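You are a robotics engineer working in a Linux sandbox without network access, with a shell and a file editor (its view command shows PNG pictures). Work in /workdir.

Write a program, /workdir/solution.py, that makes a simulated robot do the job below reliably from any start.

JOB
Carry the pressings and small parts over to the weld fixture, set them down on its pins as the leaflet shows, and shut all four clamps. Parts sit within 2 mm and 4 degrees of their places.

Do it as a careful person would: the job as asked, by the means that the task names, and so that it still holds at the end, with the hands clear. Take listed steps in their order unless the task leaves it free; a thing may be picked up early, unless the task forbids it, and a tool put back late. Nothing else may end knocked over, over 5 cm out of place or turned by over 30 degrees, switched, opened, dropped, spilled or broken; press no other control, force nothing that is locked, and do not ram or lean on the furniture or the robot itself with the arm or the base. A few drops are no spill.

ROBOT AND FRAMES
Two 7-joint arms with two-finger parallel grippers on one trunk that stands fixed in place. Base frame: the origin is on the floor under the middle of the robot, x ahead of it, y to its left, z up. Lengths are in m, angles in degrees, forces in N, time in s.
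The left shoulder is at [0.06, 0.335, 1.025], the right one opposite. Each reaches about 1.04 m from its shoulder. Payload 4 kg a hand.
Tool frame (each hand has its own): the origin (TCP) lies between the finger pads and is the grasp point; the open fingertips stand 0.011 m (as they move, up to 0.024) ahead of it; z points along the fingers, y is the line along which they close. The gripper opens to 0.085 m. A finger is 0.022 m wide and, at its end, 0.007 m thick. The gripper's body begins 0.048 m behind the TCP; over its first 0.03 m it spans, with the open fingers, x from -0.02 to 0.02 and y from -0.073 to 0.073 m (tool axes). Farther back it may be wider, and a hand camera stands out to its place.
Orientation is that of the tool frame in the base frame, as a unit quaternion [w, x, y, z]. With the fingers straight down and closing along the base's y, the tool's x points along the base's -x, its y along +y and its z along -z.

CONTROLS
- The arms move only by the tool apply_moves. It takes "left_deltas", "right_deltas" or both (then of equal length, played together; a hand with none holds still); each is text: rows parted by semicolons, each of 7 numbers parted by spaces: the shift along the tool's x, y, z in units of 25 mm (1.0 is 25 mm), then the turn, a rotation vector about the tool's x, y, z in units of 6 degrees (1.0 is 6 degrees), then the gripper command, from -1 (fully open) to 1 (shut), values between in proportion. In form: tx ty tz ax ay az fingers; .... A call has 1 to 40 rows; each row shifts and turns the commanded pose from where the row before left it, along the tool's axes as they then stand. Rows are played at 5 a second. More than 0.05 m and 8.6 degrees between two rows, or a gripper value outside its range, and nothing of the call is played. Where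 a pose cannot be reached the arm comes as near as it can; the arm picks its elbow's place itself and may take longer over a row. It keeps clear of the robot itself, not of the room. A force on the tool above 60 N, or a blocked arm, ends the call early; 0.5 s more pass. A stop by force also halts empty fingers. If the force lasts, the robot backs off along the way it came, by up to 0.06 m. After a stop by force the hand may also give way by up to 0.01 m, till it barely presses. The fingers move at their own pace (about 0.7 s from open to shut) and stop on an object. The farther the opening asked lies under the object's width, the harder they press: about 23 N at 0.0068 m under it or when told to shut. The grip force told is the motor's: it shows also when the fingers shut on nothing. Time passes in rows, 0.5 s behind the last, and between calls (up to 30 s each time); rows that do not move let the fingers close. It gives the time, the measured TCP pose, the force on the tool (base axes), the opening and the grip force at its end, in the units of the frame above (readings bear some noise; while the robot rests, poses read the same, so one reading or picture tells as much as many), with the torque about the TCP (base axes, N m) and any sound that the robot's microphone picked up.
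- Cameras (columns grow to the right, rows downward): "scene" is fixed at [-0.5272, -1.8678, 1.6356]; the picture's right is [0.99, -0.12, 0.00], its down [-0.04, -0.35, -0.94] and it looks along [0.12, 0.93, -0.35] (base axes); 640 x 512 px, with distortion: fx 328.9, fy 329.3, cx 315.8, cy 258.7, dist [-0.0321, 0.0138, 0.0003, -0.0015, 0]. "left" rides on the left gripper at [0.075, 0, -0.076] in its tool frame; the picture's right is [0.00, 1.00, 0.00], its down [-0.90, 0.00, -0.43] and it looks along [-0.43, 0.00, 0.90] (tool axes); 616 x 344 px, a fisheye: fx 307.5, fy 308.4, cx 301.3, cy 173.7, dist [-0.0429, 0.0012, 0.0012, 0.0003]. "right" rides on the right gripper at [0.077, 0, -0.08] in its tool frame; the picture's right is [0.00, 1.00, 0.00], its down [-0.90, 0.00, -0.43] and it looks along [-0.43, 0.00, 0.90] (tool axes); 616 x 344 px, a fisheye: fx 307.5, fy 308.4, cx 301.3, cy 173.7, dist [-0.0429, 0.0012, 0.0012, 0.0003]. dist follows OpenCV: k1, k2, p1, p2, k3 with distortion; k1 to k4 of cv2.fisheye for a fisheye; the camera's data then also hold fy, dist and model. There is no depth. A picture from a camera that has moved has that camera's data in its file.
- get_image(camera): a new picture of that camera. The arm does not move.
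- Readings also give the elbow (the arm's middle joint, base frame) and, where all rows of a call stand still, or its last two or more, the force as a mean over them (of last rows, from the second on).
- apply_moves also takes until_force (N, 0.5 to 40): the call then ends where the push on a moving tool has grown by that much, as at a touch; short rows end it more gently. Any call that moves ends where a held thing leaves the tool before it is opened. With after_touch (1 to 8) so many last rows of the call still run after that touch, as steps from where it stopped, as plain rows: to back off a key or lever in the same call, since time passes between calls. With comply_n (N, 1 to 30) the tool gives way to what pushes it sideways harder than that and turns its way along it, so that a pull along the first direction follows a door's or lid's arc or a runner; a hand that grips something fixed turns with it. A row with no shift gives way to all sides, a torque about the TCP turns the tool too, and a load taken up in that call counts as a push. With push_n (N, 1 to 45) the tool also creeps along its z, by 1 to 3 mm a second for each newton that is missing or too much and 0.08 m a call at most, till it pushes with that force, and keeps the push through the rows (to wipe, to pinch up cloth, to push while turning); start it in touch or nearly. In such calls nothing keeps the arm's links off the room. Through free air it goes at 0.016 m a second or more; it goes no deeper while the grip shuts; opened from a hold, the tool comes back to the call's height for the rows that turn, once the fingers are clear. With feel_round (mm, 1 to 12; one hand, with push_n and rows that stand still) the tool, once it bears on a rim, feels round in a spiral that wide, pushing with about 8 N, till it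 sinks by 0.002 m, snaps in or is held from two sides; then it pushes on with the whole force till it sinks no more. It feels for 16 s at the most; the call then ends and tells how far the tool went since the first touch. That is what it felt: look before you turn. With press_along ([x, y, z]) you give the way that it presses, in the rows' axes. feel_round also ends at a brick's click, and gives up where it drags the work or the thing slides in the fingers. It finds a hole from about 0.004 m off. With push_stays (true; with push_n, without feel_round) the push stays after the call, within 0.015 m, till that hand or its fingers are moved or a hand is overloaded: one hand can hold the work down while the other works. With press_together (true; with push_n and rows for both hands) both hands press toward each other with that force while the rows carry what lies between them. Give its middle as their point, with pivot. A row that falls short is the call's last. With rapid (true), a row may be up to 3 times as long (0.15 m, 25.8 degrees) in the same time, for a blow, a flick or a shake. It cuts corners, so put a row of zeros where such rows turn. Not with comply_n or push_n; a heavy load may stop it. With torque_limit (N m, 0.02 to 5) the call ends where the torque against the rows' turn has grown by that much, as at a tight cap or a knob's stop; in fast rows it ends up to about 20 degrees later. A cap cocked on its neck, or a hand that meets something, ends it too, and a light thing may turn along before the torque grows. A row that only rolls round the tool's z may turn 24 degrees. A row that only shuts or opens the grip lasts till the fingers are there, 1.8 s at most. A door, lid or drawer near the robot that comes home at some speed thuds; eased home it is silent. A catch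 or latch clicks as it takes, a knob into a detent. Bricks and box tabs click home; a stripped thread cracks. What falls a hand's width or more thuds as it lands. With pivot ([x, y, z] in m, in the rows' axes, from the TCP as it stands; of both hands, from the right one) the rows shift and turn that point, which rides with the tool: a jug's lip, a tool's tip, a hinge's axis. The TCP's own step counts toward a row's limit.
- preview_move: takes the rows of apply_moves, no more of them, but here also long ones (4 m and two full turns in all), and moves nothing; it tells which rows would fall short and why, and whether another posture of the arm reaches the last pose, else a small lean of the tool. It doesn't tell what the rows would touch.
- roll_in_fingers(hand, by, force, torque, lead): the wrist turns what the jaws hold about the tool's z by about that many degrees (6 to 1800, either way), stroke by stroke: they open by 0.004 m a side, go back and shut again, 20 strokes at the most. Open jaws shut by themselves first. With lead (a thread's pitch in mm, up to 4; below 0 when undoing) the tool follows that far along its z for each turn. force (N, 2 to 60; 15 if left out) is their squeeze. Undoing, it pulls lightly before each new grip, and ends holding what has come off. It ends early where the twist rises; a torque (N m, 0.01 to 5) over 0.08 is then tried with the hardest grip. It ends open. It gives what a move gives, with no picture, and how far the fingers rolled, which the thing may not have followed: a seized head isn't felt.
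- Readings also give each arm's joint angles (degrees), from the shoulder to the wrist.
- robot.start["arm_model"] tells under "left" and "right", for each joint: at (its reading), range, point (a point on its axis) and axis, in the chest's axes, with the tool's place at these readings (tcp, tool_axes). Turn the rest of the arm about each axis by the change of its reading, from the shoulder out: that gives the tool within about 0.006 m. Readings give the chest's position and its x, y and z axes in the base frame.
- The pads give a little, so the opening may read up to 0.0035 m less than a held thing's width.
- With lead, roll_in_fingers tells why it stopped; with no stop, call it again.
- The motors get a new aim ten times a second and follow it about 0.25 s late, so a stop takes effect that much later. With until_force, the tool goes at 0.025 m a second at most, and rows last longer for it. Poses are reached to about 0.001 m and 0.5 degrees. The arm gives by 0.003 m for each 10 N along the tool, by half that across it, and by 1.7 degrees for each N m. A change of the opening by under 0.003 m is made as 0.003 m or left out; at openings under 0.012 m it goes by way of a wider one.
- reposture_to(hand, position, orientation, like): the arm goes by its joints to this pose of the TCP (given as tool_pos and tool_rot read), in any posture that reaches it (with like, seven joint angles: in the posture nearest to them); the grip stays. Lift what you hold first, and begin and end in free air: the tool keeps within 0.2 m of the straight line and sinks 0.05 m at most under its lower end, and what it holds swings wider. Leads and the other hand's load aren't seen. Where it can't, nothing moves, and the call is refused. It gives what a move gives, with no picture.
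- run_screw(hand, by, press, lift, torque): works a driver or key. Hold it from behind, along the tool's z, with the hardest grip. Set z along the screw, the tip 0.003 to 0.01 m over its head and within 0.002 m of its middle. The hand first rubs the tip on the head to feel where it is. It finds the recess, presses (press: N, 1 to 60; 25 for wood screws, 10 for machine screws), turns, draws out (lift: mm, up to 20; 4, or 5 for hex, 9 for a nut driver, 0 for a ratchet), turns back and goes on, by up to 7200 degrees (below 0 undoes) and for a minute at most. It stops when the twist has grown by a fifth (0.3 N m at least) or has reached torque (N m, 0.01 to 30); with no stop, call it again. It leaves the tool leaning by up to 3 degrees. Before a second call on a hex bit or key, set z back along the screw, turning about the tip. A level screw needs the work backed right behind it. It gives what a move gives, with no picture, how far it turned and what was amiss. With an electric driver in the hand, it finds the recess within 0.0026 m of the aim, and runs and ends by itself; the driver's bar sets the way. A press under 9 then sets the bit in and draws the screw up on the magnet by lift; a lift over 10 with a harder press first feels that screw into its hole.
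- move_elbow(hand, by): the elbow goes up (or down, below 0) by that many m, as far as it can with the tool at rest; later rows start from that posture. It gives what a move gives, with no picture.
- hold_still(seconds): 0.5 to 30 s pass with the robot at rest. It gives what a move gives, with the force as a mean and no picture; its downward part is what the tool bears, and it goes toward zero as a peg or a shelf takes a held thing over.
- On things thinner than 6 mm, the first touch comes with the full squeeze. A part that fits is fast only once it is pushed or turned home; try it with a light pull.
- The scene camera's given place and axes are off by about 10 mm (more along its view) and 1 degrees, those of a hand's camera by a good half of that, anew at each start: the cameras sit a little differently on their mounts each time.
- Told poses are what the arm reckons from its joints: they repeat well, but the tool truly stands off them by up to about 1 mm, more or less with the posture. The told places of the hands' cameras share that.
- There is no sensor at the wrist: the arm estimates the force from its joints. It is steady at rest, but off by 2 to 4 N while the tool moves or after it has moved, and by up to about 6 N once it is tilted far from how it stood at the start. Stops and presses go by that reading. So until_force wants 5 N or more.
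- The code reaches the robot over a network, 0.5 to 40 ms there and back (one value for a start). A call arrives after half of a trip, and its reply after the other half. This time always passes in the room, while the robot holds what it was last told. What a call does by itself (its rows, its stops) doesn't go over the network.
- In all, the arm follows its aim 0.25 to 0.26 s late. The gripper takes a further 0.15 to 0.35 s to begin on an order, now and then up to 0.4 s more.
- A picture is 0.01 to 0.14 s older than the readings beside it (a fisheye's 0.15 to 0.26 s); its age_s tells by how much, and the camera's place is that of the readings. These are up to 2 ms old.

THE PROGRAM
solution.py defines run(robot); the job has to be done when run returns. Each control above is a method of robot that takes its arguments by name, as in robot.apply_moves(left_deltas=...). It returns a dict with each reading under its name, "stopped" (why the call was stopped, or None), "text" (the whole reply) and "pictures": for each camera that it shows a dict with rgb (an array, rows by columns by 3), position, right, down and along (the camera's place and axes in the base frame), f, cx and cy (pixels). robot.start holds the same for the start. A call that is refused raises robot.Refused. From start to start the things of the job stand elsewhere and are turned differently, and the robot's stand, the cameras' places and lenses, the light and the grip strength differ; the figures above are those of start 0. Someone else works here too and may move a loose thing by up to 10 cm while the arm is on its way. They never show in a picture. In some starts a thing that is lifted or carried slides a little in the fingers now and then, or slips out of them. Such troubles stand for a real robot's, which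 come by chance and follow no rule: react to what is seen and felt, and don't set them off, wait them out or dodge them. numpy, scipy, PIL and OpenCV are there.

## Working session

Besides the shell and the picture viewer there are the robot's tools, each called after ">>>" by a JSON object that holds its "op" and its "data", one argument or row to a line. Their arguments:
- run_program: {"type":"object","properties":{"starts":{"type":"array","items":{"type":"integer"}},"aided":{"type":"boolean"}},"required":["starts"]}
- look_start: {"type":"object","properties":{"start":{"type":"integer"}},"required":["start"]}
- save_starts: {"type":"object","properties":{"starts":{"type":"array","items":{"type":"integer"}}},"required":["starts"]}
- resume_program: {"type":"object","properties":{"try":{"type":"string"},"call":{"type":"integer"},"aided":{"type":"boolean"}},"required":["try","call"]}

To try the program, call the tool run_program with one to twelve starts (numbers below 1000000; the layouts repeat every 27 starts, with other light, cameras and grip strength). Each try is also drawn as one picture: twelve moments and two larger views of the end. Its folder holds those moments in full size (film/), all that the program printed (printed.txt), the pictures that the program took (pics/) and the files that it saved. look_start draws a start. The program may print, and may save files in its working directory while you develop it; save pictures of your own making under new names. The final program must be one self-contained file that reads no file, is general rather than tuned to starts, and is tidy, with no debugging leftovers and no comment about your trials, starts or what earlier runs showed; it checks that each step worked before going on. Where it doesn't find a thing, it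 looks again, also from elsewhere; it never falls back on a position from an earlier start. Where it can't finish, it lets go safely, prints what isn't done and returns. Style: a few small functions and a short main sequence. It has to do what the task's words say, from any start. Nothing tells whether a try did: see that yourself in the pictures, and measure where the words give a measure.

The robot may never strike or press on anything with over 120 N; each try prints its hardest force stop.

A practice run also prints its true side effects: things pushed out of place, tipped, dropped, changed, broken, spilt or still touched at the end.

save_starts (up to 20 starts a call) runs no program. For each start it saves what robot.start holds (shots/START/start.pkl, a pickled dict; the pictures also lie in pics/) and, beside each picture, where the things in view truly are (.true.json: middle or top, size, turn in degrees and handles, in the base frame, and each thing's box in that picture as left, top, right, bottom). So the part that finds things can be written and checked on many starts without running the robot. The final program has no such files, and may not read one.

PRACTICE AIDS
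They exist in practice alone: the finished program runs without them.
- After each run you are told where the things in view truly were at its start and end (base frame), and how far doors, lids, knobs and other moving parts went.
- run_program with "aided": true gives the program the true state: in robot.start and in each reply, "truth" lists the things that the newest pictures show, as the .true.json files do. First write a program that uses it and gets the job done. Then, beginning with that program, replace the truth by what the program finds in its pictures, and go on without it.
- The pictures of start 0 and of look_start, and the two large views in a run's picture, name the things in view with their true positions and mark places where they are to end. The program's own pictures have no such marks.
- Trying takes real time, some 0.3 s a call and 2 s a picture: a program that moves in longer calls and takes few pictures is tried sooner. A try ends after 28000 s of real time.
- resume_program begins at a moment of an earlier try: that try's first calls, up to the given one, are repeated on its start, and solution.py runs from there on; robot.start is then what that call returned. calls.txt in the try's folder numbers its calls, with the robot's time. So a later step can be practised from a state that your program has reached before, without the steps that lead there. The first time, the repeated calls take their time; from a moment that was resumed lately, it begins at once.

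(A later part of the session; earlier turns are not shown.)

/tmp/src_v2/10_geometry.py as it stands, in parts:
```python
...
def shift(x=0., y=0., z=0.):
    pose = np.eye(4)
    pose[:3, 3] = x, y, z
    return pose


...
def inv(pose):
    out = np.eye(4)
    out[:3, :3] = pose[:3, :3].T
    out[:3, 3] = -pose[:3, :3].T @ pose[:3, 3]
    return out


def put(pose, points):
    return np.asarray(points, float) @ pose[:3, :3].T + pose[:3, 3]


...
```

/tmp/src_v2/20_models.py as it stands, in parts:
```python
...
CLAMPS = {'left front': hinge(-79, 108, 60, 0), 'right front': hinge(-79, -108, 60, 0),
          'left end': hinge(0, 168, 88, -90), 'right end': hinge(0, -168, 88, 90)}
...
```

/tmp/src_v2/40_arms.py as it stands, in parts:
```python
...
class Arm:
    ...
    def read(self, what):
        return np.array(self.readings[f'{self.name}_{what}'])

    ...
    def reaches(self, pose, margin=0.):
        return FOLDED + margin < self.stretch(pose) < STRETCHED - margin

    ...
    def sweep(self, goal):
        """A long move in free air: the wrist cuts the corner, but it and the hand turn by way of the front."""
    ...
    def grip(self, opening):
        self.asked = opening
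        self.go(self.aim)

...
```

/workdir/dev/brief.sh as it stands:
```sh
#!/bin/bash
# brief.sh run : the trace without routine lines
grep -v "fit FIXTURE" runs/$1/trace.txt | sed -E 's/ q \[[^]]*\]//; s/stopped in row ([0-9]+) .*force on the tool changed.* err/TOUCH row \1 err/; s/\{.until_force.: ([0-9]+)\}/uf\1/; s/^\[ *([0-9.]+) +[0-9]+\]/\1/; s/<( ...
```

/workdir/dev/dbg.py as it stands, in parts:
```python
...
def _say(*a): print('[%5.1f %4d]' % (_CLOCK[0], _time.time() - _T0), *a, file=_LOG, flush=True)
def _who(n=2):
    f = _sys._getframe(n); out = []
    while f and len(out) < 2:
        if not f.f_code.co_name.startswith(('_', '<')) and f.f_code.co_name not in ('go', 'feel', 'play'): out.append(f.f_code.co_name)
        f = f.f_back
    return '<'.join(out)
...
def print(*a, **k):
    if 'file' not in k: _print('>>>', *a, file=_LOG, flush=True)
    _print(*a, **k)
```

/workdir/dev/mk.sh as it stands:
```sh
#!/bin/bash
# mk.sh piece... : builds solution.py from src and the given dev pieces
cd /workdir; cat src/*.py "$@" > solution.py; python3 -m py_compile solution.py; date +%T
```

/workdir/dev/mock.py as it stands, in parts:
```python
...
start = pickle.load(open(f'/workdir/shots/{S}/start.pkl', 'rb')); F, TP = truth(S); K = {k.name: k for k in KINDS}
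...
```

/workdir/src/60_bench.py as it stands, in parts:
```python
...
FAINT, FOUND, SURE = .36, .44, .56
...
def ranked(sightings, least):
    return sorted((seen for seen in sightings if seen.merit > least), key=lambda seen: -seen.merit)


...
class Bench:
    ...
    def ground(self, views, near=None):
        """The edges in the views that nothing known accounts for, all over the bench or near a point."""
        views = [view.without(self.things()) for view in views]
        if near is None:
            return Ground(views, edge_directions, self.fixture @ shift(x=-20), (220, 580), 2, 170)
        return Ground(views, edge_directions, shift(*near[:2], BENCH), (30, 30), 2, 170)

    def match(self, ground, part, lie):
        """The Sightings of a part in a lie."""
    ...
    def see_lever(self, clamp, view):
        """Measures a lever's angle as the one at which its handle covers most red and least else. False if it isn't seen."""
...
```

```bash
cd /workdir; (python3 dev/mock.py 1 drop:tube:10,10,0,80,0,0:lift drop:nut:0,0,0:71 move:bracket:50,20,0,0,0,20:200 > /tmp/a.txt 2>&1 &  python3 dev/mock.py 2 drop:tube:0,0,0:71 drop:bracket:0,0,0,170,0,0:lift drop:channel:0,0,0,0,80,0:lift > /tmp/b.txt 2>&1; wait); tail -5 /tmp/a.txt /tmp/b.txt; python3 dev/story.py mock1 mock2
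```

```text
== mock1
102.2 TUBE 24,230 y-0 c12.9 l w17.3 t64>-0,70| W17.3 => #34 TUBE1 22,288 y-2 () TRUE 
144.6 TUBE1 22,288 y-2 c6.2 l w17.3 t45>-84,-266| W17.1 => #41 TUBE -90,-260 y-0 () TRUE 
277.5 BRACKET -40,493 y157 c6.6 l w48 t10>-0,70| => #62 BRACKET 11,513 y-3 () TRUE 
358.3 NUT -145,-90 y49 c4.8 l w19 t28>-0,70| W21.4 => #79 NUT -65,-26 y18 () TRUE 
404.5 NUT -65,-26 y18 cinf|NUT -65,-26 y18 cinf| FAIL:DRAGPLAN NUT [-64.8 -26.5 16.1] yaw 18.1 tilt 0.0 => #96 NUT1 -67,-26 y-0 () TRUE 
468.6 NUT1 -67,-26 y-0 cinf|NUT1 -67,-26 y-0 cinf| FAIL:DRAGPLAN NUT1 [-66.6 -26. 14.1] yaw -0.1 tilt 0.0 => #113 NUT -65,-26 y17 () TRUE 
533.5 NUT -65,-26 y17 cinf|NUT -65,-26 y17 cinf| FAIL:DRAGPLAN NUT [-64.8 -26.5 16.2] yaw 16.9 tilt 0.0 => #148 NUT1 -66,-26 y1 () TRUE 
671.0 NUT1 -66,-26 y1 cinf|NUT1 -66,-26 y1 cinf| FAIL:DRAGPLAN NUT1 [-66.5 -26.1 14.2] yaw 1.0 tilt 0.0 => #180 NOT FOUND () TRUE  >>> Stopped (a weld nut was not found). Not done: weld nut,  >>> MOCK 1 clock 816 bad [('weld nut', '[-64.7 -26.6 16.3] y
== mock2
70.7 CHANNEL -174,-334 y-1 c6.4 l w31 t36>0,0| W31.2 => #29 CHANNEL1 -172,-334 y-1 () TRUE 
112.1 CHANNEL1 -172,-334 y-1 c4.0 r w16 t20>-104,-504| W16.0 => #36 CHANNEL -111,-511 y45 () TRUE 
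177.2 TUBE -115,300 y0 c1.9 r w17.3 t28>-0,70| W17.2 => #49 TUBE 0,70 y0 () TRUE 
271.4 BRACKET 98,502 y165 c10.0 l w40 t20>-0,70| W40.0 => #66 BRACKET1 98,502 y165 () TRUE 
307.4 BRACKET1 98,502 y165 c3.7 l w50 t45>-168,282| W50.6 => #73 BRACKET2 -160,290 y-45 () TRUE 
345.5 BRACKET2 -160,290 y-45 c2.8 r w48 t45>-174,-464| W48.5 => #80 BRACKET -160,-450 y135 () TRUE 
470.4 NUT -175,-192 y14 c2.5 l w19 t20>0,-70| W21.4 >>> MOCK 2 clock 593 bad [] levers [0. 0. 0. 0.] unused faultail: option used in invalid context -- 5
```

```bash
cd /workdir; sed -i "s/not in ('go', 'feel', 'play')/not in ('go', 'feel', 'play', 'ranked')/" dev/dbg.py; ls runs | head -100 | tr '\n' ' '; cat > dev/t16.py <<'E'
"""explore's matching on stored views, and the levers as let_go sees them"""
exec(open('/workdir/dev/lib.py').read())
for run in sys.argv[1:]:
    V=load_views(run); k=next(v.number for v in V if 'close_in' in v.tag); b=bench_at(V[k]); old=[(p.kind.name,p.pose) for p in b.parts]
    for p in b.parts: p.pose=None
    t=time.time(); g=b.ground(V[2:k]); out=[]
    for p in b.parts:
        r=ranked(b.match(g,p,p.lie),FAINT); p.pose=r[0].pose if r else None
        d=min([np.linalg.norm((q-p.pose)[:3,3]) for n,q in old if n==p.kind.name and q is not None]+[999]) if r else -1
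        nxt=next((s.merit for s in r if min([np.linalg.norm((q-s.pose)[:3,3]) for n,q in old if n==p.kind.name and q is not None]+[999])>25),0)
        out.append('%.2f/%.2f%s'%(r[0].merit if r else 0,nxt,'' if 0<=d<1.5 else '(%.0f)'%d))
    lev=[]
    for v in V:
        if v.tag.startswith('let_go'):
            b=bench_at(v)
            for c in CLAMPS:
                b.levers[c]=95
                if b.see_lever(c,v): lev.append('%d:%s:%.0f'%(v.number,c,b.levers[c]) if b.levers[c]!=95 else '.')
    print(run,' '.join(out),'%.0fs'%(time.time()-t),' '.join(lev),flush=True)
E
R=($(ls runs | grep ^017)); (python3 dev/t16.py ${R[@]:0:6} > /tmp/a.txt 2>&1 & python3 dev/t16.py ${R[@]:6} > /tmp/b.txt 2>&1; wait); cat /tmp/a.txt /tmp/b.txt
```

```text
002_start1 004_start0 005_start0 006_start0 007_start0 008_start0 008_start11 008_start3 008_start7 009_start11 010_start2 010_start7 011_start2 011_start7 012_start0 013_start10 013_start11 013_start16 013_start18 013_start24 013_start6 014_start0 014_start10 014_start11 014_start16 014_start18 014_start2 014_start24 014_start3 014_start6 014_start7 015_start1 015_start12 015_start13 015_start14 015_start15 015_start17 015_start19 015_start20 015_start4 015_start5 015_start8 015_start9 016_start10 016_start16 016_start21 016_start22 016_start23 016_start25 016_start26 016_start3 017_start109 017_start111 017_start117 017_start118 017_start124 017_start126 017_start129 017_start130 017_start131 017_start132 017_start133 017_start134 018_start0 018_start1 018_start12 018_start13 018_start17 018_start18 018_start3 018_start4 018_start5 018_start6 018_start8 018_start9 mock0 mock1 mock10 mock16 mock17 mock18 mock2 mock22 mock3 017_start109 0.70/0.00 0.64/0.00 0.84/0.00 0.73/0.00 0.69/0.00 0.71/0.00 0.65/0.00 0.71/0.00 0.66/0.00 16s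 . . 253:left end:55 .
017_start111 0.71/0.00 0.74/0.00 0.87/0.36 0.86/0.36 0.78/0.00 0.85/0.00 0.73/0.00 0.73/0.00 0.66/0.00 16s . . . . . . . . .
017_start117 0.65/0.00 0.65/0.00 0.70/0.00 0.67/0.00 0.80/0.00 0.73/0.00 0.73/0.00 0.77/0.00 0.62/0.00 20s . . . . . . . . . .
017_start118 0.74/0.00 0.73/0.00 0.82/0.00 0.81/0.00 0.73/0.00 0.79/0.00 0.79/0.00 0.72/0.00 0.70/0.00 16s . .
017_start124 0.63/0.00 0.58/0.00 0.67/0.51 0.64/0.51 0.54/0.37 0.71/0.00 0.62/0.00 0.67/0.00 0.60/0.00 36s . . . . . . . . . . .
017_start126 0.70/0.00 0.70/0.00 0.84/0.00 0.83/0.00 0.75/0.00 0.69/0.00 0.68/0.00 0.75/0.00 0.74/0.00 19s . . . . . . . . . .
017_start129 0.66/0.00 0.59/0.00 0.83/0.00 0.81/0.00 0.74/0.00 0.78/0.00 0.76/0.00 0.72/0.00 0.63/0.00 17s . . .
017_start130 0.76/0.00 0.72/0.00 0.87/0.00 0.84/0.00 0.78/0.00 0.78/0.00 0.73/0.00 0.78/0.00 0.76/0.00 18s . . . . . . . . . . . .
017_start131 0.76/0.00 0.67/0.00 0.88/0.00 0.80/0.00 0.72/0.00 0.74/0.00 0.73/0.00 0.69/0.00 0.48/0.36 21s . . . . . . . . .
017_start132 0.70/0.00 0.71/0.00 0.85/0.00 0.75/0.00 0.75/0.00 0.78/0.00 0.67/0.00 0.75/0.00 0.75/0.00 18s . . . . . . . . .
017_start133 0.68/0.00 0.74/0.00 0.86/0.00 0.78/0.00 0.76/0.00 0.78/0.00 0.78/0.00 0.78/0.00 0.60/0.00 23s . . . . . . . . .
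017_start134 0.70/0.00 0.71/0.00 0.78/0.00 0.72/0.00 0.75/0.00 0.77/0.00 0.74/0.00 0.73/0.00 0.68/0.00 20s . . . . . . . . . .
```

```bash
cd /workdir; cat > dev/exp_fall.py <<'E'


# ---- experiment: let some parts fall over the fixture, then let the program recover
_lower = lower; _rng = []
def lower(bench, part, plan):
    if not _rng: _rng.append(np.random.default_rng(int(abs(plan.start[1, 3]) * 1000)))
    rng = _rng[0]; first = not hasattr(part, 'dropped'); part.dropped = True
    if len(part.kind.lies) < 2 or not first or rng.random() > .45: return _lower(bench, part, plan)
    a, b = put(inv(bench.fixture), plan.start[:3, 3]), put(inv(bench.fixture), plan.goal[:3, 3])
    for _ in range(99):
        s = rng.uniform(0, 1); q = a + s * (b - a)
        if -130 < q[0] and abs(q[1]) < 220: break
    goal = shift(*(put(bench.fixture, q) - put(bench.fixture, b))[:2]) @ plan.lower[3]
    if not plan.arm.reaches(goal, 5): goal = plan.lower[3]
    plan.arm.sweep(goal); plan.arm.grip(plan.hold.wide); plan.arm.grip(0)
    _say('DROP', part.kind.name, 'over', '%.0f,%.0f' % tuple(q[:2]))
_assemble = assemble
def assemble(bench, kind):
    try: _assemble(bench, kind)
    except Unfinished as e: print('GAVE UP', e)
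E
dev/mk.sh dev/dbg.py dev/exp_fall.py; EXP=exp_fall.py python3 dev/mock.py 3 | tail -3; python3 dev/story.py mock3
```

```text
10:02:09
Still running in the background as job /tmp/bash_jobs.1000/07266843fb56 (pid 7483).
```

```bash
cd /workdir; kill -- -$(cat /tmp/bash_jobs.1000/07266843fb56/pid); python3 dev/story.py mock3 | cut -c1-260; tail -3 runs/mock3/trace.txt | cut -c1-200
```

```text
== mock3
64.9 CHANNEL -164,-457 y2 c4.2 r w31 t20>0,0| W31.2 DROP -26,-74 => #25 CHANNEL -26,-74 y-180 (:.77 1:.39 2:.51) TRUE 
105.3 CHANNEL -26,-74 y-180 cinf|CHANNEL -26,-74 y-180 cinf| FAIL:DRAGPLAN CHANNEL [-26.2 -73.5 43.6] yaw -180.0 tilt 0.0 => #30 CHANNEL -26,-74 y180 (:.67 1:.38 2:.47) TRUE 
123.2 CHANNEL -26,-74 y180 cinf|CHANNEL -26,-74 y180 cinf| FAIL:DRAGPLAN CHANNEL [-26.2 -73.5 43.6] yaw 180.0 tilt 0.0 => #50 CHANNEL -26,-74 y-180 (2:.43 :.56 1:.42 2:.42) TRUE 
183.8 CHANNEL -26,-74 y-180 cinf|CHANNEL -26,-74 y-180 cinf| FAIL:DRAGPLAN CHANNEL [-26.3 -73.6 44.1] yaw -179.9 tilt 0.0 => #70 CHANNEL2 -27,-74 y-180 (2:.40 :.47 1:.38 2:.65) TRUE 
244.4 CHANNEL2 -27,-74 y-180 cinf|CHANNEL2 -27,-74 y-180 cinf| FAIL:DRAGPLAN CHANNEL2 [-26.8 -73.9 31.6] yaw -179.8 tilt 0.0 => #90 CHANNEL -26,-74 y-180 (:.48 2:.39 :.46 1:.39) TRUE 
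305.0 CHANNEL -26,-74 y-180 cinf|CHANNEL -26,-74 y-180 cinf| FAIL:DRAGPLAN CHANNEL [-26.2 -73.5 43.7] yaw -180.0 tilt 0.0 => #107 CHANNEL -26,-53 y180 (:.46 2:.37 :.44) TRUE 
394.2 TUBE -184,64 y-0 c5.6 r w17.3 t20>-0,-70| W17.2 DROP -101,3 => #124 TUBE -101,3 y43 (:.90) TRUE 
459.7 BRACKET 26,259 y21 c16.7 r w40 t0>0,70| W40.1 DROP 9,135 => #141 BRACKET 8,134 y-180 (:.61) TRUE 
485.7 BRACKET 8,134 y-180 cinf|BRACKET 8,134 y-180 cinf| FAIL:DRAGPLAN BRACKET [8.2 134.2 49.] yaw -179.5 tilt 0.0 => #158 BRACKET 8,134 y-180 (:.51) TRUE 
532.2 BRACKET 8,134 y-180 cinf|BRACKET 8,134 y-180 cinf| FAIL:DRAGPLAN BRACKET [8.1 134.2 49.1] yaw -179.7 tilt 0.0
[540.4  577]   move sweep<look_at 17   err [-0.  0.  0.  0.  0. -0.] F [0 0 0] w 85.0 at [ -9.  71. 189.] q [0 0 0 0 0 0 0] 
[540.4  578] look #160 right look_at<seek 
[540.4  585]   match search<seek BRACKET 0.37 [  8.3 134.1  50.2] yaw -0.4 tilt 0.0
```

```bash
cd /workdir; echo "ATTEMPTS = 6" >> dev/exp_fall.py; dev/mk.sh dev/dbg.py dev/exp_fall.py
```

```text
10:12:10
```

>>> {"op": "run_program", "data": {
  "starts": [0,1,3,4,5,17,19,24],
  "aided": true
}}

```text
start 0: the program ran to its end; ended at 2027 s after 866 calls; force stops 0; side effects: wf saddle0 on the floor; picture: runs/019_start0/film.png
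truly, at the start (base frame, m): black floor pressing middle [0.715, 0.32, 0.777], turned 0.0 degrees; silver reinforcement channel middle [0.553, -0.522, 0.748], turned 80.0 degrees; black cross member middle [0.715, -0.455, 0.779], turned 0.0 degrees; gold crush tube middle [0.547, 0.059, 0.753], turned -42.0 degrees; silver seat bracket middle [0.547, -0.16, 0.751], turned -160.0 degrees; coppered weld nut middle [0.761, 0.228, 0.747], turned -34.0 degrees; gold crush tube middle [0.574, 0.224, 0.753], turned -117.0 degrees; silver seat bracket middle [0.812, -0.346, 0.751], turned -11.0 degrees; coppered weld nut middle [0.526, -0.298, 0.747], turned 109.0 degrees; left front clamp lever middle [0.6, 0.038, 0.805], turned to 95.0 degrees (shut 0.0, open 95.0); left end clamp lever middle [0.715, 0.133, 0.835], turned to 95.0 degrees (shut 0.0, open 95.0); right front clamp lever middle [0.6, -0.178, 0.805], turned to 95.0 degrees (shut 0.0, open 95.0); right end clamp lever middle [0.715, -0.273, 0.835], turned to 95.0 degrees (shut 0.0, open 95.0)
truly, at the end (base frame, m): black floor pressing middle [0.721, -0.07, 0.795], turned -90.0 degrees; silver reinforcement channel middle [0.715, -0.07, 0.792], turned -90.0 degrees; black cross member middle [0.715, -0.07, 0.799], turned 90.0 degrees; coppered weld nut middle [0.827, 0.052, 0.751], turned -165.0 degrees; silver seat bracket middle [0.812, -0.346, 0.751], turned -11.0 degrees; coppered weld nut middle [0.526, -0.298, 0.747], turned 109.0 degrees
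truly, parts that move: left front clamp lever turns from 0 (shut) to 95 (open) degrees: 95 at the start, -0 to 95 on the way, -0 at the end; left end clamp lever turns from 0 (shut) to 95 (open) degrees: 95 at the start, -0 to 95 on the way, -0 at the end; right front clamp lever turns from 0 (shut) to 95 (open) degrees: 95 at the start, -0 to 95 on the way, -0 at the end; right end clamp lever turns from 0 (shut) to 95 (open) degrees: 95 at the start, -0 to 95 on the way, 0 at the end
GAVE UP a seat bracket was not found
GAVE UP a weld nut was not found

start 1: the program ran to its end; ended at 2347 s after 981 calls; force stops 0; side effects: none; picture: runs/019_start1/film.png
truly, at the start (base frame, m): black floor pressing middle [0.715, 0.42, 0.777], turned 0.0 degrees; silver reinforcement channel middle [0.749, -0.452, 0.748], turned 152.0 degrees; black cross member middle [0.715, -0.355, 0.779], turned 0.0 degrees; gold crush tube middle [0.529, 0.136, 0.753], turned 88.0 degrees; silver seat bracket middle [0.675, 0.523, 0.751], turned 67.0 degrees; coppered weld nut middle [0.57, -0.06, 0.747], turned 140.0 degrees; gold crush tube middle [0.739, 0.26, 0.753], turned 89.0 degrees; silver seat bracket middle [0.812, -0.228, 0.751], turned 76.0 degrees; coppered weld nut middle [0.697, -0.3, 0.747], turned -21.0 degrees; right front clamp lever middle [0.6, -0.078, 0.805], turned to 95.0 degrees (shut 0.0, open 95.0); left front clamp lever middle [0.6, 0.138, 0.805], turned to 95.0 degrees (shut 0.0, open 95.0); right end clamp lever middle [0.715, -0.173, 0.835], turned to 95.0 degrees (shut 0.0, open 95.0); left end clamp lever middle [0.715, 0.233, 0.835], turned to 95.0 degrees (shut 0.0, open 95.0)
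truly, at the end (base frame, m): black floor pressing middle [0.721, 0.03, 0.795], turned -90.0 degrees; silver reinforcement channel middle [0.821, -0.18, 0.758], turned -11.0 degrees; black cross member middle [0.715, 0.029, 0.799], turned 90.0 degrees; silver seat bracket middle [0.715, 0.1, 0.806], turned -90.0 degrees; coppered weld nut middle [0.571, -0.059, 0.747], turned 140.0 degrees; silver seat bracket middle [0.715, -0.041, 0.806], turned 90.0 degrees; coppered weld nut middle [0.697, -0.3, 0.747], turned -21.0 degrees
truly, parts that move: right front clamp lever turns from 0 (shut) to 95 (open) degrees: 95 at the start, -0 to 95 on the way, -0 at the end; left front clamp lever turns from 0 (shut) to 95 (open) degrees: 95 at the start, -0 to 95 on the way, 0 at the end; right end clamp lever turns from 0 (shut) to 95 (open) degrees: 95 at the start, -0 to 95 on the way, -0 at the end; left end clamp lever turns from 0 (shut) to 95 (open) degrees: 95 at the start, -0 to 95 on the way, -0 at the end
GAVE UP a channel could not be set down
GAVE UP a weld nut was not found

start 3: the program ran to its end; ended at 1665 s after 798 calls; force stops 0; side effects: none; picture: runs/019_start3/film.png
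truly, at the start (base frame, m): black floor pressing middle [0.767, -0.244, 0.777], turned -45.0 degrees; silver reinforcement channel middle [0.052, -0.727, 0.748], turned -133.0 degrees; black cross member middle [0.219, -0.792, 0.779], turned -45.0 degrees; gold crush tube middle [0.579, -0.22, 0.753], turned 89.0 degrees; silver seat bracket middle [0.693, -0.355, 0.751], turned 66.0 degrees; coppered weld nut middle [0.595, -0.138, 0.747], turned 151.0 degrees; gold crush tube middle [0.406, -0.344, 0.753], turned -34.0 degrees; silver seat bracket middle [0.213, -0.636, 0.751], turned 124.0 degrees; coppered weld nut middle [0.449, -0.331, 0.747], turned -126.0 degrees; right front clamp lever middle [0.334, -0.515, 0.805], turned to 95.0 degrees (shut 0.0, open 95.0); left front clamp lever middle [0.487, -0.362, 0.805], turned to 95.0 degrees (shut 0.0, open 95.0); right end clamp lever middle [0.348, -0.663, 0.835], turned to 95.0 degrees (shut 0.0, open 95.0); left end clamp lever middle [0.635, -0.376, 0.835], turned to 95.0 degrees (shut 0.0, open 95.0)
truly, at the end (base frame, m): black floor pressing middle [0.496, -0.524, 0.795], turned -135.0 degrees; silver reinforcement channel middle [0.491, -0.52, 0.792], turned 45.0 degrees; black cross member middle [0.492, -0.519, 0.799], turned 45.0 degrees; silver seat bracket middle [0.54, -0.47, 0.806], turned 45.0 degrees; coppered weld nut middle [0.541, -0.47, 0.823], turned 105.0 degrees; gold crush tube middle [0.442, -0.569, 0.799], turned -118.0 degrees; silver seat bracket middle [0.442, -0.57, 0.806], turned -137.0 degrees; coppered weld nut middle [0.442, -0.569, 0.823], turned 89.0 degrees; right end clamp lever middle [0.38, -0.632, 0.862], turned to 0.0 degrees (shut 0.0, open 95.0); right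 front clamp lever middle [0.365, -0.546, 0.835], turned to -0.0 degrees (shut 0.0, open 95.0); left front clamp lever middle [0.518, -0.393, 0.835], turned to -0.0 degrees (shut 0.0, open 95.0); left end clamp lever middle [0.603, -0.408, 0.862], turned to 0.0 degrees (shut 0.0, open 95.0)
truly, parts that move: right front clamp lever turns from 0 (shut) to 95 (open) degrees: 95 at the start, -0 to 95 on the way, -0 at the end; left front clamp lever turns from 0 (shut) to 95 (open) degrees: 95 at the start, -0 to 95 on the way, -0 at the end; right end clamp lever turns from 0 (shut) to 95 (open) degrees: 95 at the start, -0 to 95 on the way, 0 at the end; left end clamp lever turns from 0 (shut) to 95 (open) degrees: 95 at the start, -0 to 95 on the way, 0 at the end
GAVE UP a weld nut was not found

start 4: the program ran to its end; ended at 1976 s after 910 calls; force stops 0; side effects: none; picture: runs/019_start4/film.png
truly, at the start (base frame, m): black floor pressing middle [0.715, 0.37, 0.777], turned 0.0 degrees; silver reinforcement channel middle [0.526, -0.388, 0.748], turned -92.0 degrees; black cross member middle [0.715, -0.405, 0.779], turned 0.0 degrees; gold crush tube middle [0.547, -0.025, 0.753], turned -32.0 degrees; silver seat bracket middle [0.693, 0.256, 0.751], turned -130.0 degrees; coppered weld nut middle [0.531, 0.14, 0.747], turned -57.0 degrees; gold crush tube middle [0.796, 0.228, 0.753], turned -129.0 degrees; silver seat bracket middle [0.874, -0.279, 0.751], turned -126.0 degrees; coppered weld nut middle [0.554, -0.217, 0.747], turned 135.0 degrees; right front clamp lever middle [0.6, -0.128, 0.805], turned to 95.0 degrees (shut 0.0, open 95.0); left front clamp lever middle [0.6, 0.088, 0.805], turned to 95.0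 degrees (shut 0.0, open 95.0); right end clamp lever middle [0.715, -0.223, 0.835], turned to 95.0 degrees (shut 0.0, open 95.0); left end clamp lever middle [0.715, 0.183, 0.835], turned to 95.0 degrees (shut 0.0, open 95.0)
truly, at the end (base frame, m): black floor pressing middle [0.721, -0.021, 0.795], turned -90.0 degrees; silver reinforcement channel middle [0.715, -0.02, 0.792], turned -90.0 degrees; black cross member middle [0.715, -0.02, 0.799], turned 90.0 degrees; silver seat bracket middle [0.715, 0.049, 0.806], turned -90.0 degrees; coppered weld nut middle [0.715, 0.05, 0.823], turned 89.0 degrees; silver seat bracket middle [0.715, -0.09, 0.806], turned -90.0 degrees; coppered weld nut middle [0.715, -0.09, 0.823], turned 149.0 degrees
truly, parts that move: right front clamp lever turns from 0 (shut) to 95 (open) degrees: 95 at the start, -0 to 95 on the way, 0 at the end; left front clamp lever turns from 0 (shut) to 95 (open) degrees: 95 at the start, -0 to 95 on the way, -0 at the end; right end clamp lever turns from 0 (shut) to 95 (open) degrees: 95 at the start, -0 to 95 on the way, -0 at the end; left end clamp lever turns from 0 (shut) to 95 (open) degrees: 95 at the start, -0 to 95 on the way, -0 at the end

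start 5: the program ran to its end; ended at 1292 s after 608 calls; force stops 0; side effects: none; picture: runs/019_start5/film.png
truly, at the start (base frame, m): black floor pressing middle [0.715, 0.37, 0.777], turned 0.0 degrees; silver reinforcement channel middle [0.55, -0.366, 0.748], turned -91.0 degrees; black cross member middle [0.715, -0.405, 0.779], turned 0.0 degrees; gold crush tube middle [0.578, -0.115, 0.753], turned 15.0 degrees; silver seat bracket middle [0.566, 0.225, 0.751], turned 164.0 degrees; coppered weld nut middle [0.539, 0.023, 0.747], turned 142.0 degrees; gold crush tube middle [0.513, 0.297, 0.753], turned 21.0 degrees; silver seat bracket middle [0.741, -0.304, 0.751], turned -150.0 degrees; coppered weld nut middle [0.63, -0.254, 0.747], turned 149.0 degrees; left front clamp lever middle [0.6, 0.088, 0.805], turned to 95.0 degrees (shut 0.0, open 95.0); left end clamp lever middle [0.715, 0.183, 0.835], turned to 95.0 degrees (shut 0.0, open 95.0); right front clamp lever middle [0.6, -0.128, 0.805], turned to 95.0 degrees (shut 0.0, open 95.0); right end clamp lever middle [0.715, -0.223, 0.835], turned to 95.0 degrees (shut 0.0, open 95.0)
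truly, at the end (base frame, m): black floor pressing middle [0.721, -0.02, 0.795], turned -90.0 degrees; silver reinforcement channel middle [0.715, -0.02, 0.792], turned -90.0 degrees; black cross member middle [0.715, -0.02, 0.799], turned 90.0 degrees; silver seat bracket middle [0.217, 0.009, 0.057], turned 179.0 degrees; coppered weld nut middle [0.715, -0.09, 0.821], turned 31.0 degrees; silver seat bracket middle [0.741, -0.304, 0.751], turned -150.0 degrees; coppered weld nut middle [0.715, 0.05, 0.821], turned 150.0 degrees
truly, parts that move: left front clamp lever turns from 0 (shut) to 95 (open) degrees: 95 at the start, -0 to 95 on the way, 0 at the end; left end clamp lever turns from 0 (shut) to 95 (open) degrees: 95 at the start, -0 to 95 on the way, -0 at the end; right front clamp lever turns from 0 (shut) to 95 (open) degrees: 95 at the start, -0 to 95 on the way, -0 at the end; right end clamp lever turns from 0 (shut) to 95 (open) degrees: 95 at the start, -0 to 95 on the way, -0 at the end
GAVE UP a seat bracket was not found

start 17: the program ran to its end; ended at 1170 s after 608 calls; force stops 0; side effects: none; picture: runs/019_start17/film.png
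truly, at the start (base frame, m): black floor pressing middle [0.315, 0.697, 0.777], turned 45.0 degrees; silver reinforcement channel middle [0.681, 0.084, 0.748], turned -53.0 degrees; black cross member middle [0.863, 0.148, 0.779], turned 45.0 degrees; gold crush tube middle [0.253, 0.523, 0.753], turned -40.0 degrees; silver seat bracket middle [0.42, 0.638, 0.751], turned 154.0 degrees; coppered weld nut middle [0.464, 0.323, 0.747], turned 88.0 degrees; gold crush tube middle [0.207, 0.711, 0.753], turned 35.0 degrees; silver seat bracket middle [0.738, 0.209, 0.751], turned -155.0 degrees; coppered weld nut middle [0.766, -0.036, 0.747], turned -21.0 degrees; left end clamp lever middle [0.447, 0.564, 0.835], turned to 95.0 degrees (shut 0.0, open 95.0); left front clamp lever middle [0.433, 0.416, 0.805], turned to 95.0 degrees (shut 0.0, open 95.0); right front clamp lever middle [0.586, 0.263, 0.805], turned to 95.0 degrees (shut 0.0, open 95.0); right end clamp lever middle [0.734, 0.277, 0.835], turned to 95.0 degrees (shut 0.0, open 95.0); leaflet middle [0.792, 0.65, 0.873], turned -47.0 degrees
truly, at the end (base frame, m): black floor pressing middle [0.595, 0.425, 0.795], turned -45.0 degrees; silver reinforcement channel middle [0.59, 0.421, 0.792], turned -45.0 degrees; black cross member middle [0.59, 0.421, 0.799], turned -45.0 degrees; silver seat bracket middle [0.541, 0.47, 0.806], turned 136.0 degrees; coppered weld nut middle [0.541, 0.47, 0.823], turned 134.0 degrees; silver seat bracket middle [0.64, 0.371, 0.806], turned 135.0 degrees; coppered weld nut middle [0.628, 0.304, 0.786], turned -123.0 degrees; left end clamp lever middle [0.447, 0.564, 0.835], turned to 95.0 degrees (shut 0.0, open 95.0); left front clamp lever middle [0.464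, 0.447, 0.835], turned to -0.0 degrees (shut 0.0, open 95.0)
truly, parts that move: left end clamp lever turns from 0 (shut) to 95 (open) degrees: 95 at the start, 95 to 95 on the way, 95 at the end; left front clamp lever turns from 0 (shut) to 95 (open) degrees: 95 at the start, -0 to 95 on the way, -0 at the end; right front clamp lever turns from 0 (shut) to 95 (open) degrees: 95 at the start, 10 to 95 on the way, 10.4 at the end; right end clamp lever turns from 0 (shut) to 95 (open) degrees: 95 at the start, 95 to 95 on the way, 95 at the end
GAVE UP a weld nut was not found
Stopped (the right front lever could not be moved). Not done: weld nut, right front clamp, left end clamp, right end clamp.

start 19: the program ran to its end; ended at 974 s after 461 calls; force stops 0; side effects: none; picture: runs/019_start19/film.png
truly, at the start (base frame, m): black floor pressing middle [0.715, 0.37, 0.777], turned 0.0 degrees; silver reinforcement channel middle [0.529, -0.374, 0.748], turned -94.0 degrees; black cross member middle [0.715, -0.405, 0.779], turned 0.0 degrees; gold crush tube middle [0.511, 0.366, 0.753], turned 159.0 degrees; silver seat bracket middle [0.807, 0.257, 0.751], turned -149.0 degrees; coppered weld nut middle [0.564, 0.191, 0.747], turned 44.0 degrees; gold crush tube middle [0.635, 0.258, 0.753], turned -21.0 degrees; silver seat bracket middle [0.531, -0.128, 0.751], turned -6.0 degrees; coppered weld nut middle [0.87, -0.306, 0.747], turned -42.0 degrees; right front clamp lever middle [0.6, -0.128, 0.805], turned to 95.0 degrees (shut 0.0, open 95.0); right end clamp lever middle [0.715, -0.223, 0.835], turned to 95.0 degrees (shut 0.0, open 95.0); left front clamp lever middle [0.6, 0.088, 0.805], turned to 95.0 degrees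 (shut 0.0, open 95.0); left end clamp lever middle [0.715, 0.183, 0.835], turned to 95.0 degrees (shut 0.0, open 95.0)
truly, at the end (base frame, m): black floor pressing middle [0.721, -0.02, 0.795], turned -90.0 degrees; silver reinforcement channel middle [0.715, -0.02, 0.792], turned -90.0 degrees; black cross member middle [0.715, -0.02, 0.799], turned 90.0 degrees; silver seat bracket middle [0.715, 0.05, 0.806], turned 90.0 degrees; coppered weld nut middle [0.715, 0.05, 0.823], turned 30.0 degrees; silver seat bracket middle [0.716, -0.091, 0.806], turned 90.0 degrees; coppered weld nut middle [0.715, -0.09, 0.823], turned -30.0 degrees
truly, parts that move: right front clamp lever turns from 0 (shut) to 95 (open) degrees: 95 at the start, -0 to 95 on the way, -0 at the end; right end clamp lever turns from 0 (shut) to 95 (open) degrees: 95 at the start, -0 to 95 on the way, 0 at the end; left front clamp lever turns from 0 (shut) to 95 (open) degrees: 95 at the start, -0 to 95 on the way, 0.1 at the end; left end clamp lever turns from 0 (shut) to 95 (open) degrees: 95 at the start, -0 to 95 on the way, -0 at the end

start 24: the program ran to its end; ended at 951 s after 483 calls; force stops 0; side effects: wf nut1 on the floor; picture: runs/019_start24/film.png
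truly, at the start (base frame, m): black floor pressing middle [0.715, 0.32, 0.777], turned 0.0 degrees; silver reinforcement channel middle [0.521, -0.343, 0.748], turned -83.0 degrees; black cross member middle [0.715, -0.455, 0.779], turned 0.0 degrees; gold crush tube middle [0.505, 0.089, 0.753], turned 156.0 degrees; silver seat bracket middle [0.582, 0.187, 0.751], turned -179.0 degrees; coppered weld nut middle [0.546, -0.031, 0.747], turned 10.0 degrees; gold crush tube middle [0.717, 0.195, 0.753], turned -158.0 degrees; silver seat bracket middle [0.773, -0.314, 0.751], turned -36.0 degrees; coppered weld nut middle [0.53, -0.094, 0.747], turned -89.0 degrees; right front clamp lever middle [0.6, -0.178, 0.805], turned to 95.0 degrees (shut 0.0, open 95.0); right end clamp lever middle [0.715, -0.273, 0.835], turned to 95.0 degrees (shut 0.0, open 95.0); left front clamp lever middle [0.6, 0.038, 0.805], turned to 95.0 degrees (shut 0.0, open 95.0); left end clamp lever middle [0.715, 0.133, 0.835], turned to 95.0 degrees (shut 0.0, open 95.0)
truly, at the end (base frame, m): black floor pressing middle [0.721, -0.071, 0.795], turned -90.0 degrees; silver reinforcement channel middle [0.715, -0.07, 0.792], turned -90.0 degrees; black cross member middle [0.715, -0.07, 0.799], turned 90.0 degrees; silver seat bracket middle [0.715, -0.001, 0.806], turned -90.0 degrees; coppered weld nut middle [0.715, 0.0, 0.823], turned -91.0 degrees; silver seat bracket middle [0.715, -0.14, 0.806], turned 90.0 degrees
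truly, parts that move: right front clamp lever turns from 0 (shut) to 95 (open) degrees: 95 at the start, -0 to 95 on the way, -0 at the end; right end clamp lever turns from 0 (shut) to 95 (open) degrees: 95 at the start, -0 to 95 on the way, -0 at the end; left front clamp lever turns from 0 (shut) to 95 (open) degrees: 95 at the start, -0 to 95 on the way, 0 at the end; left end clamp lever turns from 0 (shut) to 95 (open) degrees: 95 at the start, -0 to 95 on the way, -0 at the end
GAVE UP a weld nut was not found
```

```bash
cd /workdir; python3 dev/story.py $(ls runs | grep ^019) | cut -c1-330
```

```text
== 019_start0
132.7 CHANNEL -159,-453 y171 c11.3 r w31 t20>0,0| W30.8 DROP -9,-26 => #28 CHANNEL1 -38,-55 y168 (1:.62) TRUE 
229.0 CHANNEL1 -38,-55 y168 c12.6 r w16 t10>-104,-504| W16.0 => #35 CHANNEL -87,-489 y44 (:.76 1:.59 2:.56) TRUE [-86 -488 7] y135 t0
482.7 BRACKET -167,-92 y110 c12.0 r w48 t36>0,70| W49.1 DROP -77,-4 => #62 BRACKET -86,2 y68 (:.57 1:.51 2:.47) TRUE [-85 4 26] y-22 t180;[99. -274 10] y-11 t0
559.9 BRACKET -86,2 y68 c21.5 l w40 t20>0,70|BRACKET -86,2 y68 c19.8 l w40 t20>-160,450| W0.0 => #81 BRACKET1 -91,4 y69 (:.50 1:.55 2:.46 3:.38) TRUE [-90 6 26] y-21 t180;[99. -274 10] y-11 t0
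750.5 BRACKET1 -91,4 y69 c12.2 l w50 t52>-168,442| W51.5 FAIL:sweep:left => #115 NOT FOUND () TRUE [-624 1009 -729] y-43 t180;[99. -274 10] y-11 t0 >>> GAVE UP a seat bracket was not found
1089.0 NUT 45,298 y-2 c2.0 l w19 t20>0,70| W19.1 DROP 18,160 => #122 NUT 117,153 y3 (:.77 1:.61 2:.41) TRUE [118 153 6] y-145 t0;[-187 -227 6] y109 t0
1173.1 NUT 117,153 y3 c13.9 l w19 t36>0,70| W21.8 FAIL:fetch:left => #159 NUT 109,125 y10 (:.41) TRUE [108 126 11] y171 t98;[-187 -227 6] y109 t0
1461.1 NUT 109,125 y10 cinf|NUT 109,125 y10 cinf| FAIL:DRAGPLAN NUT [108.6 125.2 -0.3] yaw 10.2 tilt 0.0 left [101.7 138.2 35.8] yaw -59.8 tilt 125.0 [0. 35. 0.] FAIL:drag:touch => #173 NUT2 112,122 y165 (1:.40 2:.47) TRUE [112 123 10] y-165 t109;[-187 -227 6] y109 t0
1589.7 NUT2 112,122 y165 cinf|NUT2 112,122 y165 cinf| FAIL:DRAGPLAN NUT2 [112. 122.3 -0.3] yaw 164.8 tilt 0.0 left [104.9 132.5 44.6] yaw -59.8 tilt 125.0 [0. 35. 0.] FAIL:drag:touch => #205 NOT FOUND () TRUE [112 123 10] y-165 t109;[-187 -227 6] y109 t0 >>> GAVE UP a weld nut was not found
== 019_start1
86.6 FLOOR -0,383 y90 c6.4 l w2 t44>0,-0| W1.5 FAIL:sweep:left => #23 FLOOR 1,368 y86 (:.73) TRUE [2 374 37] y-4 t0
171.8 CHANNEL 34,-481 y63 c8.2 r w31 t28>0,-0| W30.8 DROP 14,-198 => #50 CHANNEL 112,-209 y61 (2:.51 :.57 1:.43 2:.57) TRUE [108 -212 21] y-28 t18
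381.8 CHANNEL 112,-209 y61 cinf|CHANNEL 112,-209 y61 cinf| FAIL:DRAGPLAN CHANNEL [111.7 -209. 0.2] yaw 60.8 tilt 0.0 => #67 CHANNEL1 80,-198 y-118 (2:.46 :.46 1:.43 2:.45) TRUE [108 -212 21] y-28 t18
521.7 CHANNEL1 80,-198 y-118 c17.1 r w16 t0>-116,-516| W0.0 => #89 CHANNEL 105,-211 y64 (2:.47 :.48 1:.41 2:.39) TRUE [107 -214 19] y-27 t12
743.2 CHANNEL 105,-211 y64 c16.7 r w31 t20>0,0| W30.8 FAIL:fetch:left => #96 CHANNEL 104,-217 y69 (:.57 1:.47 2:.54) TRUE [105 -219 18] y-20 t12
816.8 CHANNEL 104,-217 y69 cinf|CHANNEL 104,-217 y69 cinf| FAIL:DRAGPLAN CHANNEL [104.1 -217. 7.9] yaw 69.2 tilt 0.0 => #113 CHANNEL1 69,-209 y-110 (2:.46 :.50 1:.48 2:.49) TRUE [105 -219 18] y-20 t12
957.2 CHANNEL1 69,-209 y-110 c22.5 r w16 t0>-116,-516|CHANNEL1 69,-209 y-110 c21.4 r w16 t0>-90,-260| W0.0 => #129 CHANNEL 106,-210 y79 (:.52 1:.51 2:.50) TRUE [106 -209 18] y-11 t18 >>> GAVE UP a channel could not be set down
1191.5 TUBE -186,107 y1 c5.5 l w17.3 t20>-0,-70| W17.7 DROP -30,-41 => #141 TUBE -29,-42 y-0 (:.90) TRUE 
1396.3 BRACKET 97,-257 y165 cinf|BRACKET 97,-257 y165 c8.2 r w48 t28>-160,230| => #163 BRACKET 42,-247 y161 (:.77 1:.47 2:.48 3:.38) TRUE [43 -247 11] y72 t0
1465.5 BRACKET 42,-247 y161 cinf|BRACKET 42,-247 y161 c10.3 r w48 t44>-160,290| W50.0 => #170 BRACKET -163,290 y-0 (:.80 1:.47 2:.49 3:.38) TRUE [-161 291 11] y90 t0
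1603.3 NUT -145,-90 y45 c6.5 l w19 t28>0,70| => #208 NUT1 -145,-90 y-0 (:.37 1:.44) TRUE [-144 -89 7] y140 t0;[-17 -329 7] y-21 t0
1862.2 NUT1 -145,-90 y-0 c4.6 r w25.5 t37>-153,-370| W22.0 => #242 NOT FOUND () TRUE [-143 -88 7] y140 t0;[-17 -329 7] y-21 t0 >>> GAVE UP a weld nut was not found
== 019_start17
111.6 CHANNEL -172,-302 y172 c3.4 l w31 t20>0,0| W30.8 DROP -69,-122 => #25 CHANNEL -38,-99 y-20 (:.65 2:.49) TRUE 
176.0 CHANNEL -38,-99 y-20 c25.6 l w31 t10>0,0|CHANNEL -38,-99 y-20 c29.6 l w31 t10>-160,450| FAIL:sweep:reach FAIL:detour:reach W30.8
438.7 NUT -198,-446 y23 c5.5 l w19 t20>0,-70| W19.2 DROP -21,-110 => #81 NUT1 -57,-109 y-45 (1:.42 2:.36 :.45 1:.47) TRUE 
555.0 NUT1 -57,-109 y-45 cinf|NUT1 -57,-109 y-45 c33.3 l w25.5 t64>-90,-260| W17.6 => #115 NUT2 -53,-113 y-77 (2:.39) TRUE 
786.6 NUT2 -53,-113 y-77 cinf|NUT2 -53,-113 y-77 cinf| FAIL:DRAGPLAN NUT2 [-52.6 -113.1 15.] yaw -76.7 tilt 0.0 => #150 NOT FOUND () TRUE  >>> GAVE UP a weld nut was not found FAIL:swing_lever:reach >>> Stopped (the right front lever could not be moved). Not 
== 019_start19
173.9 TUBE -205,386 y1 c6.0 l w17.3 t20>-0,70| W17.9 DROP -1,72 => #49 TUBE -0,70 y-3 (:.55) TRUE [-80 276 12] y-21 t0
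495.2 BRACKET -185,-110 y85 c12.7 r w48 t10>0,-70| W49.1 FAIL:fetch:left => #71 BRACKET -184,-109 y84 (:.82 1:.52 2:.44 3:.41) TRUE [-182 -108 10] y-6 t0
569.8 BRACKET -184,-109 y84 c15.9 l w48 t36>0,-70| W49.5 DROP -92,-89 => #78 BRACKET -179,-100 y25 (:.82 1:.48 2:.47 3:.38) TRUE [-177 -99 10] y115 t0
== 019_start24
368.0 NUT -170,39 y46 c1.8 r w19 t20>0,70| W19.0 DROP -53,60 => #71 NUT -149,66 y34 (:.50 1:.48) TRUE [-149. 66 6] y-45 t0;[-184 -24 6] y-89 t0
534.5 NUT -186,-25 y60 c4.2 r w19 t20>-0,-70| W19.0 FAIL:fetch:left => #107 NOT FOUND () TRUE [-471 -124 -733] y17 t0 >>> GAVE UP a weld nut was not found
== 019_start3
161.6 TUBE -149,273 y-1 c1.5 r w17.3 t20>0,70| W17.2 DROP -45,132 => #30 TUBE -46,131 y44 (:.87) TRUE [-182 64 13] y-34 t0
239.8 TUBE -184,63 y-1 c5.9 r w17.3 t10>-0,-70| W17.9 DROP -77,-14 => #42 TUBE1 -80,10 y-175 (1:.76) TRUE [-79 9 25] y-40 t90
299.8 TUBE1 -80,10 y-175 cinf|TUBE1 -80,10 y-175 c9.4 r w17.3 t20>-0,-520| W17.9 => #49 TUBE1 -1,-520 y44 (1:.72) TRUE [-2 -522 9] y179 t90
372.3 TUBE1 -1,-520 y44 c2.3 r w17.3 t45>-166,-444| W17.9 => #56 TUBE -160,-449 y47 (:.75) TRUE [-161 -449 13] y-179 t180
645.8 NUT -164,104 y10 c8.3 r w19 t50>-0,-70| W19.1 DROP -3,-67 => #88 NUT1 -0,-70 y45 (1:.70 2:.45) TRUE 
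706.1 NUT1 -0,-70 y45 c13.7 r w25.5 t37>5,-525| W19.1 => #95 NUT1 -0,-70 y44 (1:.64) TRUE 
800.8 NUT1 -0,-70 y44 cinf|NUT1 -0,-70 y44 c7.6 r w25.5 t20>-160,-450| W19.1 => #102 NUT1 -1,-70 y44 (1:.57) TRUE 
874.6 NUT1 -1,-70 y44 c19.8 r w25.5 t37>-165,-445|NUT1 -1,-70 y44 c11.2 r w25.5 t10>-160,-450| FAIL:DRAGPLAN NUT1 [-0.7 -69.7 71.6] yaw 44.0 tilt 0.0 => #119 NUT1 -1,-70 y44 (1:.46) TRUE 
997.6 NUT1 -1,-70 y44 cinf|NUT1 -1,-70 y44 c11.3 r w25.5 t10>-160,-450| W19.1 => #156 NUT1 -1,-69 y45 (1:.36) TRUE 
1282.6 NUT1 -1,-69 y45 c18.4 r w25.5 t37>-165,-445|NUT1 -1,-69 y45 c13.2 r w25.5 t36>-0,-520| => #189 NOT FOUND () TRUE  >>> GAVE UP a weld nut was not found
== 019_start4
137.8 CHANNEL -186,-368 y-1 c8.9 l w31 t44>0,-0| W30.7 DROP -94,-188 => #28 CHANNEL1 -100,-191 y-163 (:.52 1:.62 2:.49) TRUE [-89 -203 38] y-74 t19
218.1 CHANNEL1 -100,-191 y-163 c7.4 r w16 t20>-104,-504| FAIL:take:touch => #35 CHANNEL1 -101,-186 y-162 (:.55 1:.65 2:.49) TRUE [-89 -204 38] y-74 t19
294.8 CHANNEL1 -101,-186 y-162 c3.1 r w16 t20>-151,370| FAIL:take:touch => #60 CHANNEL -90,-199 y15 (2:.47 :.46 1:.39 2:.45) TRUE [-85 -203 38] y-76 t20
548.8 CHANNEL -90,-199 y15 cinf|CHANNEL -90,-199 y15 cinf| FAIL:DRAGPLAN CHANNEL [-89.9 -199.4 -0.6] yaw 15.2 tilt 0.0 => #83 CHANNEL -85,-195 y10 (2:.42 :.47 1:.42 2:.45) TRUE [-85 -203 38] y-76 t20
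803.6 CHANNEL -85,-195 y10 c8.6 r w31 t20>0,-0| W30.4 FAIL:lower:touch FAIL:lower:touch FAIL:lower:touch FAIL:lower:touch FAIL:sweep:reach => #98 CHANNEL -84,-211 y20 (:.57 1:.49 2:.57) TRUE [-86 -211 22] y-69 t17
933.5 CHANNEL -84,-211 y20 c14.2 l w31 t20>0,0| W30.7 FAIL:lower:touch
1003.5 TUBE 79,249 y-1 c1.3 l w17.3 t20>0,70| W18.0 DROP 20,116 => #113 TUBE 20,116 y0 (:.91 1:.37) TRUE [-168 -5 12] y-32 t0
1049.6 TUBE 20,116 y0 c3.0 r w17.3 t28>0,70| W17.0 FAIL:lower:touch
1115.9 TUBE -170,-6 y2 c2.8 r w17.3 t20>-0,-70| W17.7 DROP -104,-31 => #129 TUBE1 -181,-34 y77 (1:.68) TRUE [-178 -32 8] y-104 t90
1158.8 TUBE1 -181,-34 y77 c7.0 l w17.3 t45>-166,284| W18.0 => #136 TUBE -161,289 y1 (:.78) TRUE [-161 289 12] y-44 t0
1318.3 BRACKET -26,275 y141 c10.6 l w40 t20>0,70| W40.0 DROP -15,191 => #153 BRACKET -98,341 y158 (:.69 1:.49 2:.44 3:.43) TRUE [-97 342 14] y-112 t0;[161 -256. 10] y-126 t0
1489.0 NUT -187,159 y31 c4.9 r w19 t20>0,70| W19.2 DROP -85,110 => #172 NUT1 -128,380 y1 (:.55 1:.72 2:.43) TRUE [-129 379 10] y101 t22;[-158 -197 6] y135 t0
1553.2 NUT1 -128,380 y1 c3.6 l w25.5 t37>-165,365| W21.7 => #179 NUT1 -127,380 y1 (:.53 1:.60 2:.40) TRUE [-128 379 10] y97 t23;[-158 -197 6] y135 t0
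1601.6 NUT1 -127,380 y1 c6.7 l w25.5 t22>-85,-265| W19.2 => #195 NUT -134,379 y28 (:.54 1:.50) TRUE [-132 379 9] y118 t19;[-158 -197 6] y135 t0
1696.5 NUT -134,379 y28 c2.9 l w19 t20>0,70| FAIL:DRAGPLAN NUT [-134.4 379.3 -0.6] yaw 27.8 tilt 0.0 left [-128.2 380.4 38.4] yaw 0.6 tilt 170.0 [-17. 30. 0.] FAIL:drag:touch => #200 NUT -136,381 y25 (:.57) TRUE [-136 381 6] y123 t0;[-158 -197 6] y135 t0
== 019_start5
303.0 BRACKET -150,245 y74 c6.3 l w48 t10>0,70| W49.2 DROP -125,216 => #74 NOT FOUND () TRUE [-497 27 -683] y179 t180;[27 -284 10] y-150 t0 >>> GAVE UP a seat bracket was not found
587.1 NUT -176,42 y54 c2.6 r w19 t20>-0,70| W19.1 DROP -16,68 => #81 NUT1 -68,55 y-0 (:.49 1:.63 2:.39) TRUE [-66 55 21] y-168 t180;[-83 -234 6] y149 t0
683.9 NUT1 -68,55 y-0 cinf|NUT1 -68,55 y-0 cinf| FAIL:DRAGPLAN NUT1 [-67.7 55.2 15.7] yaw -0.1 tilt 0.0 left [-80.7 54.8 51.8] yaw 0.2 tilt 125.0 [-35. 0. 0.] FAIL:drag:touch => #95 NUT1 -99,54 y-2 (:.38 1:.54 2:.37) TRUE [-98 53 21] y-166 t180;[-83 -234 6] y149 t0
785.6 NUT1 -99,54 y-2 c5.9 r w25.5 t37>-165,-365| W25.3 => #111 NUT2 -159,-370 y-133 (:.46 1:.39 2:.49) TRUE [-159 -369 10] y74 t109;[-83 -234 6] y149 t0
965.4 NUT2 -159,-370 y-133 c5.1 r w25 t28>-168,-282| W25.3 => #132 NUT -156,-296 y15 (:.53 1:.50) TRUE [-155 -296 6] y-21 t0
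```

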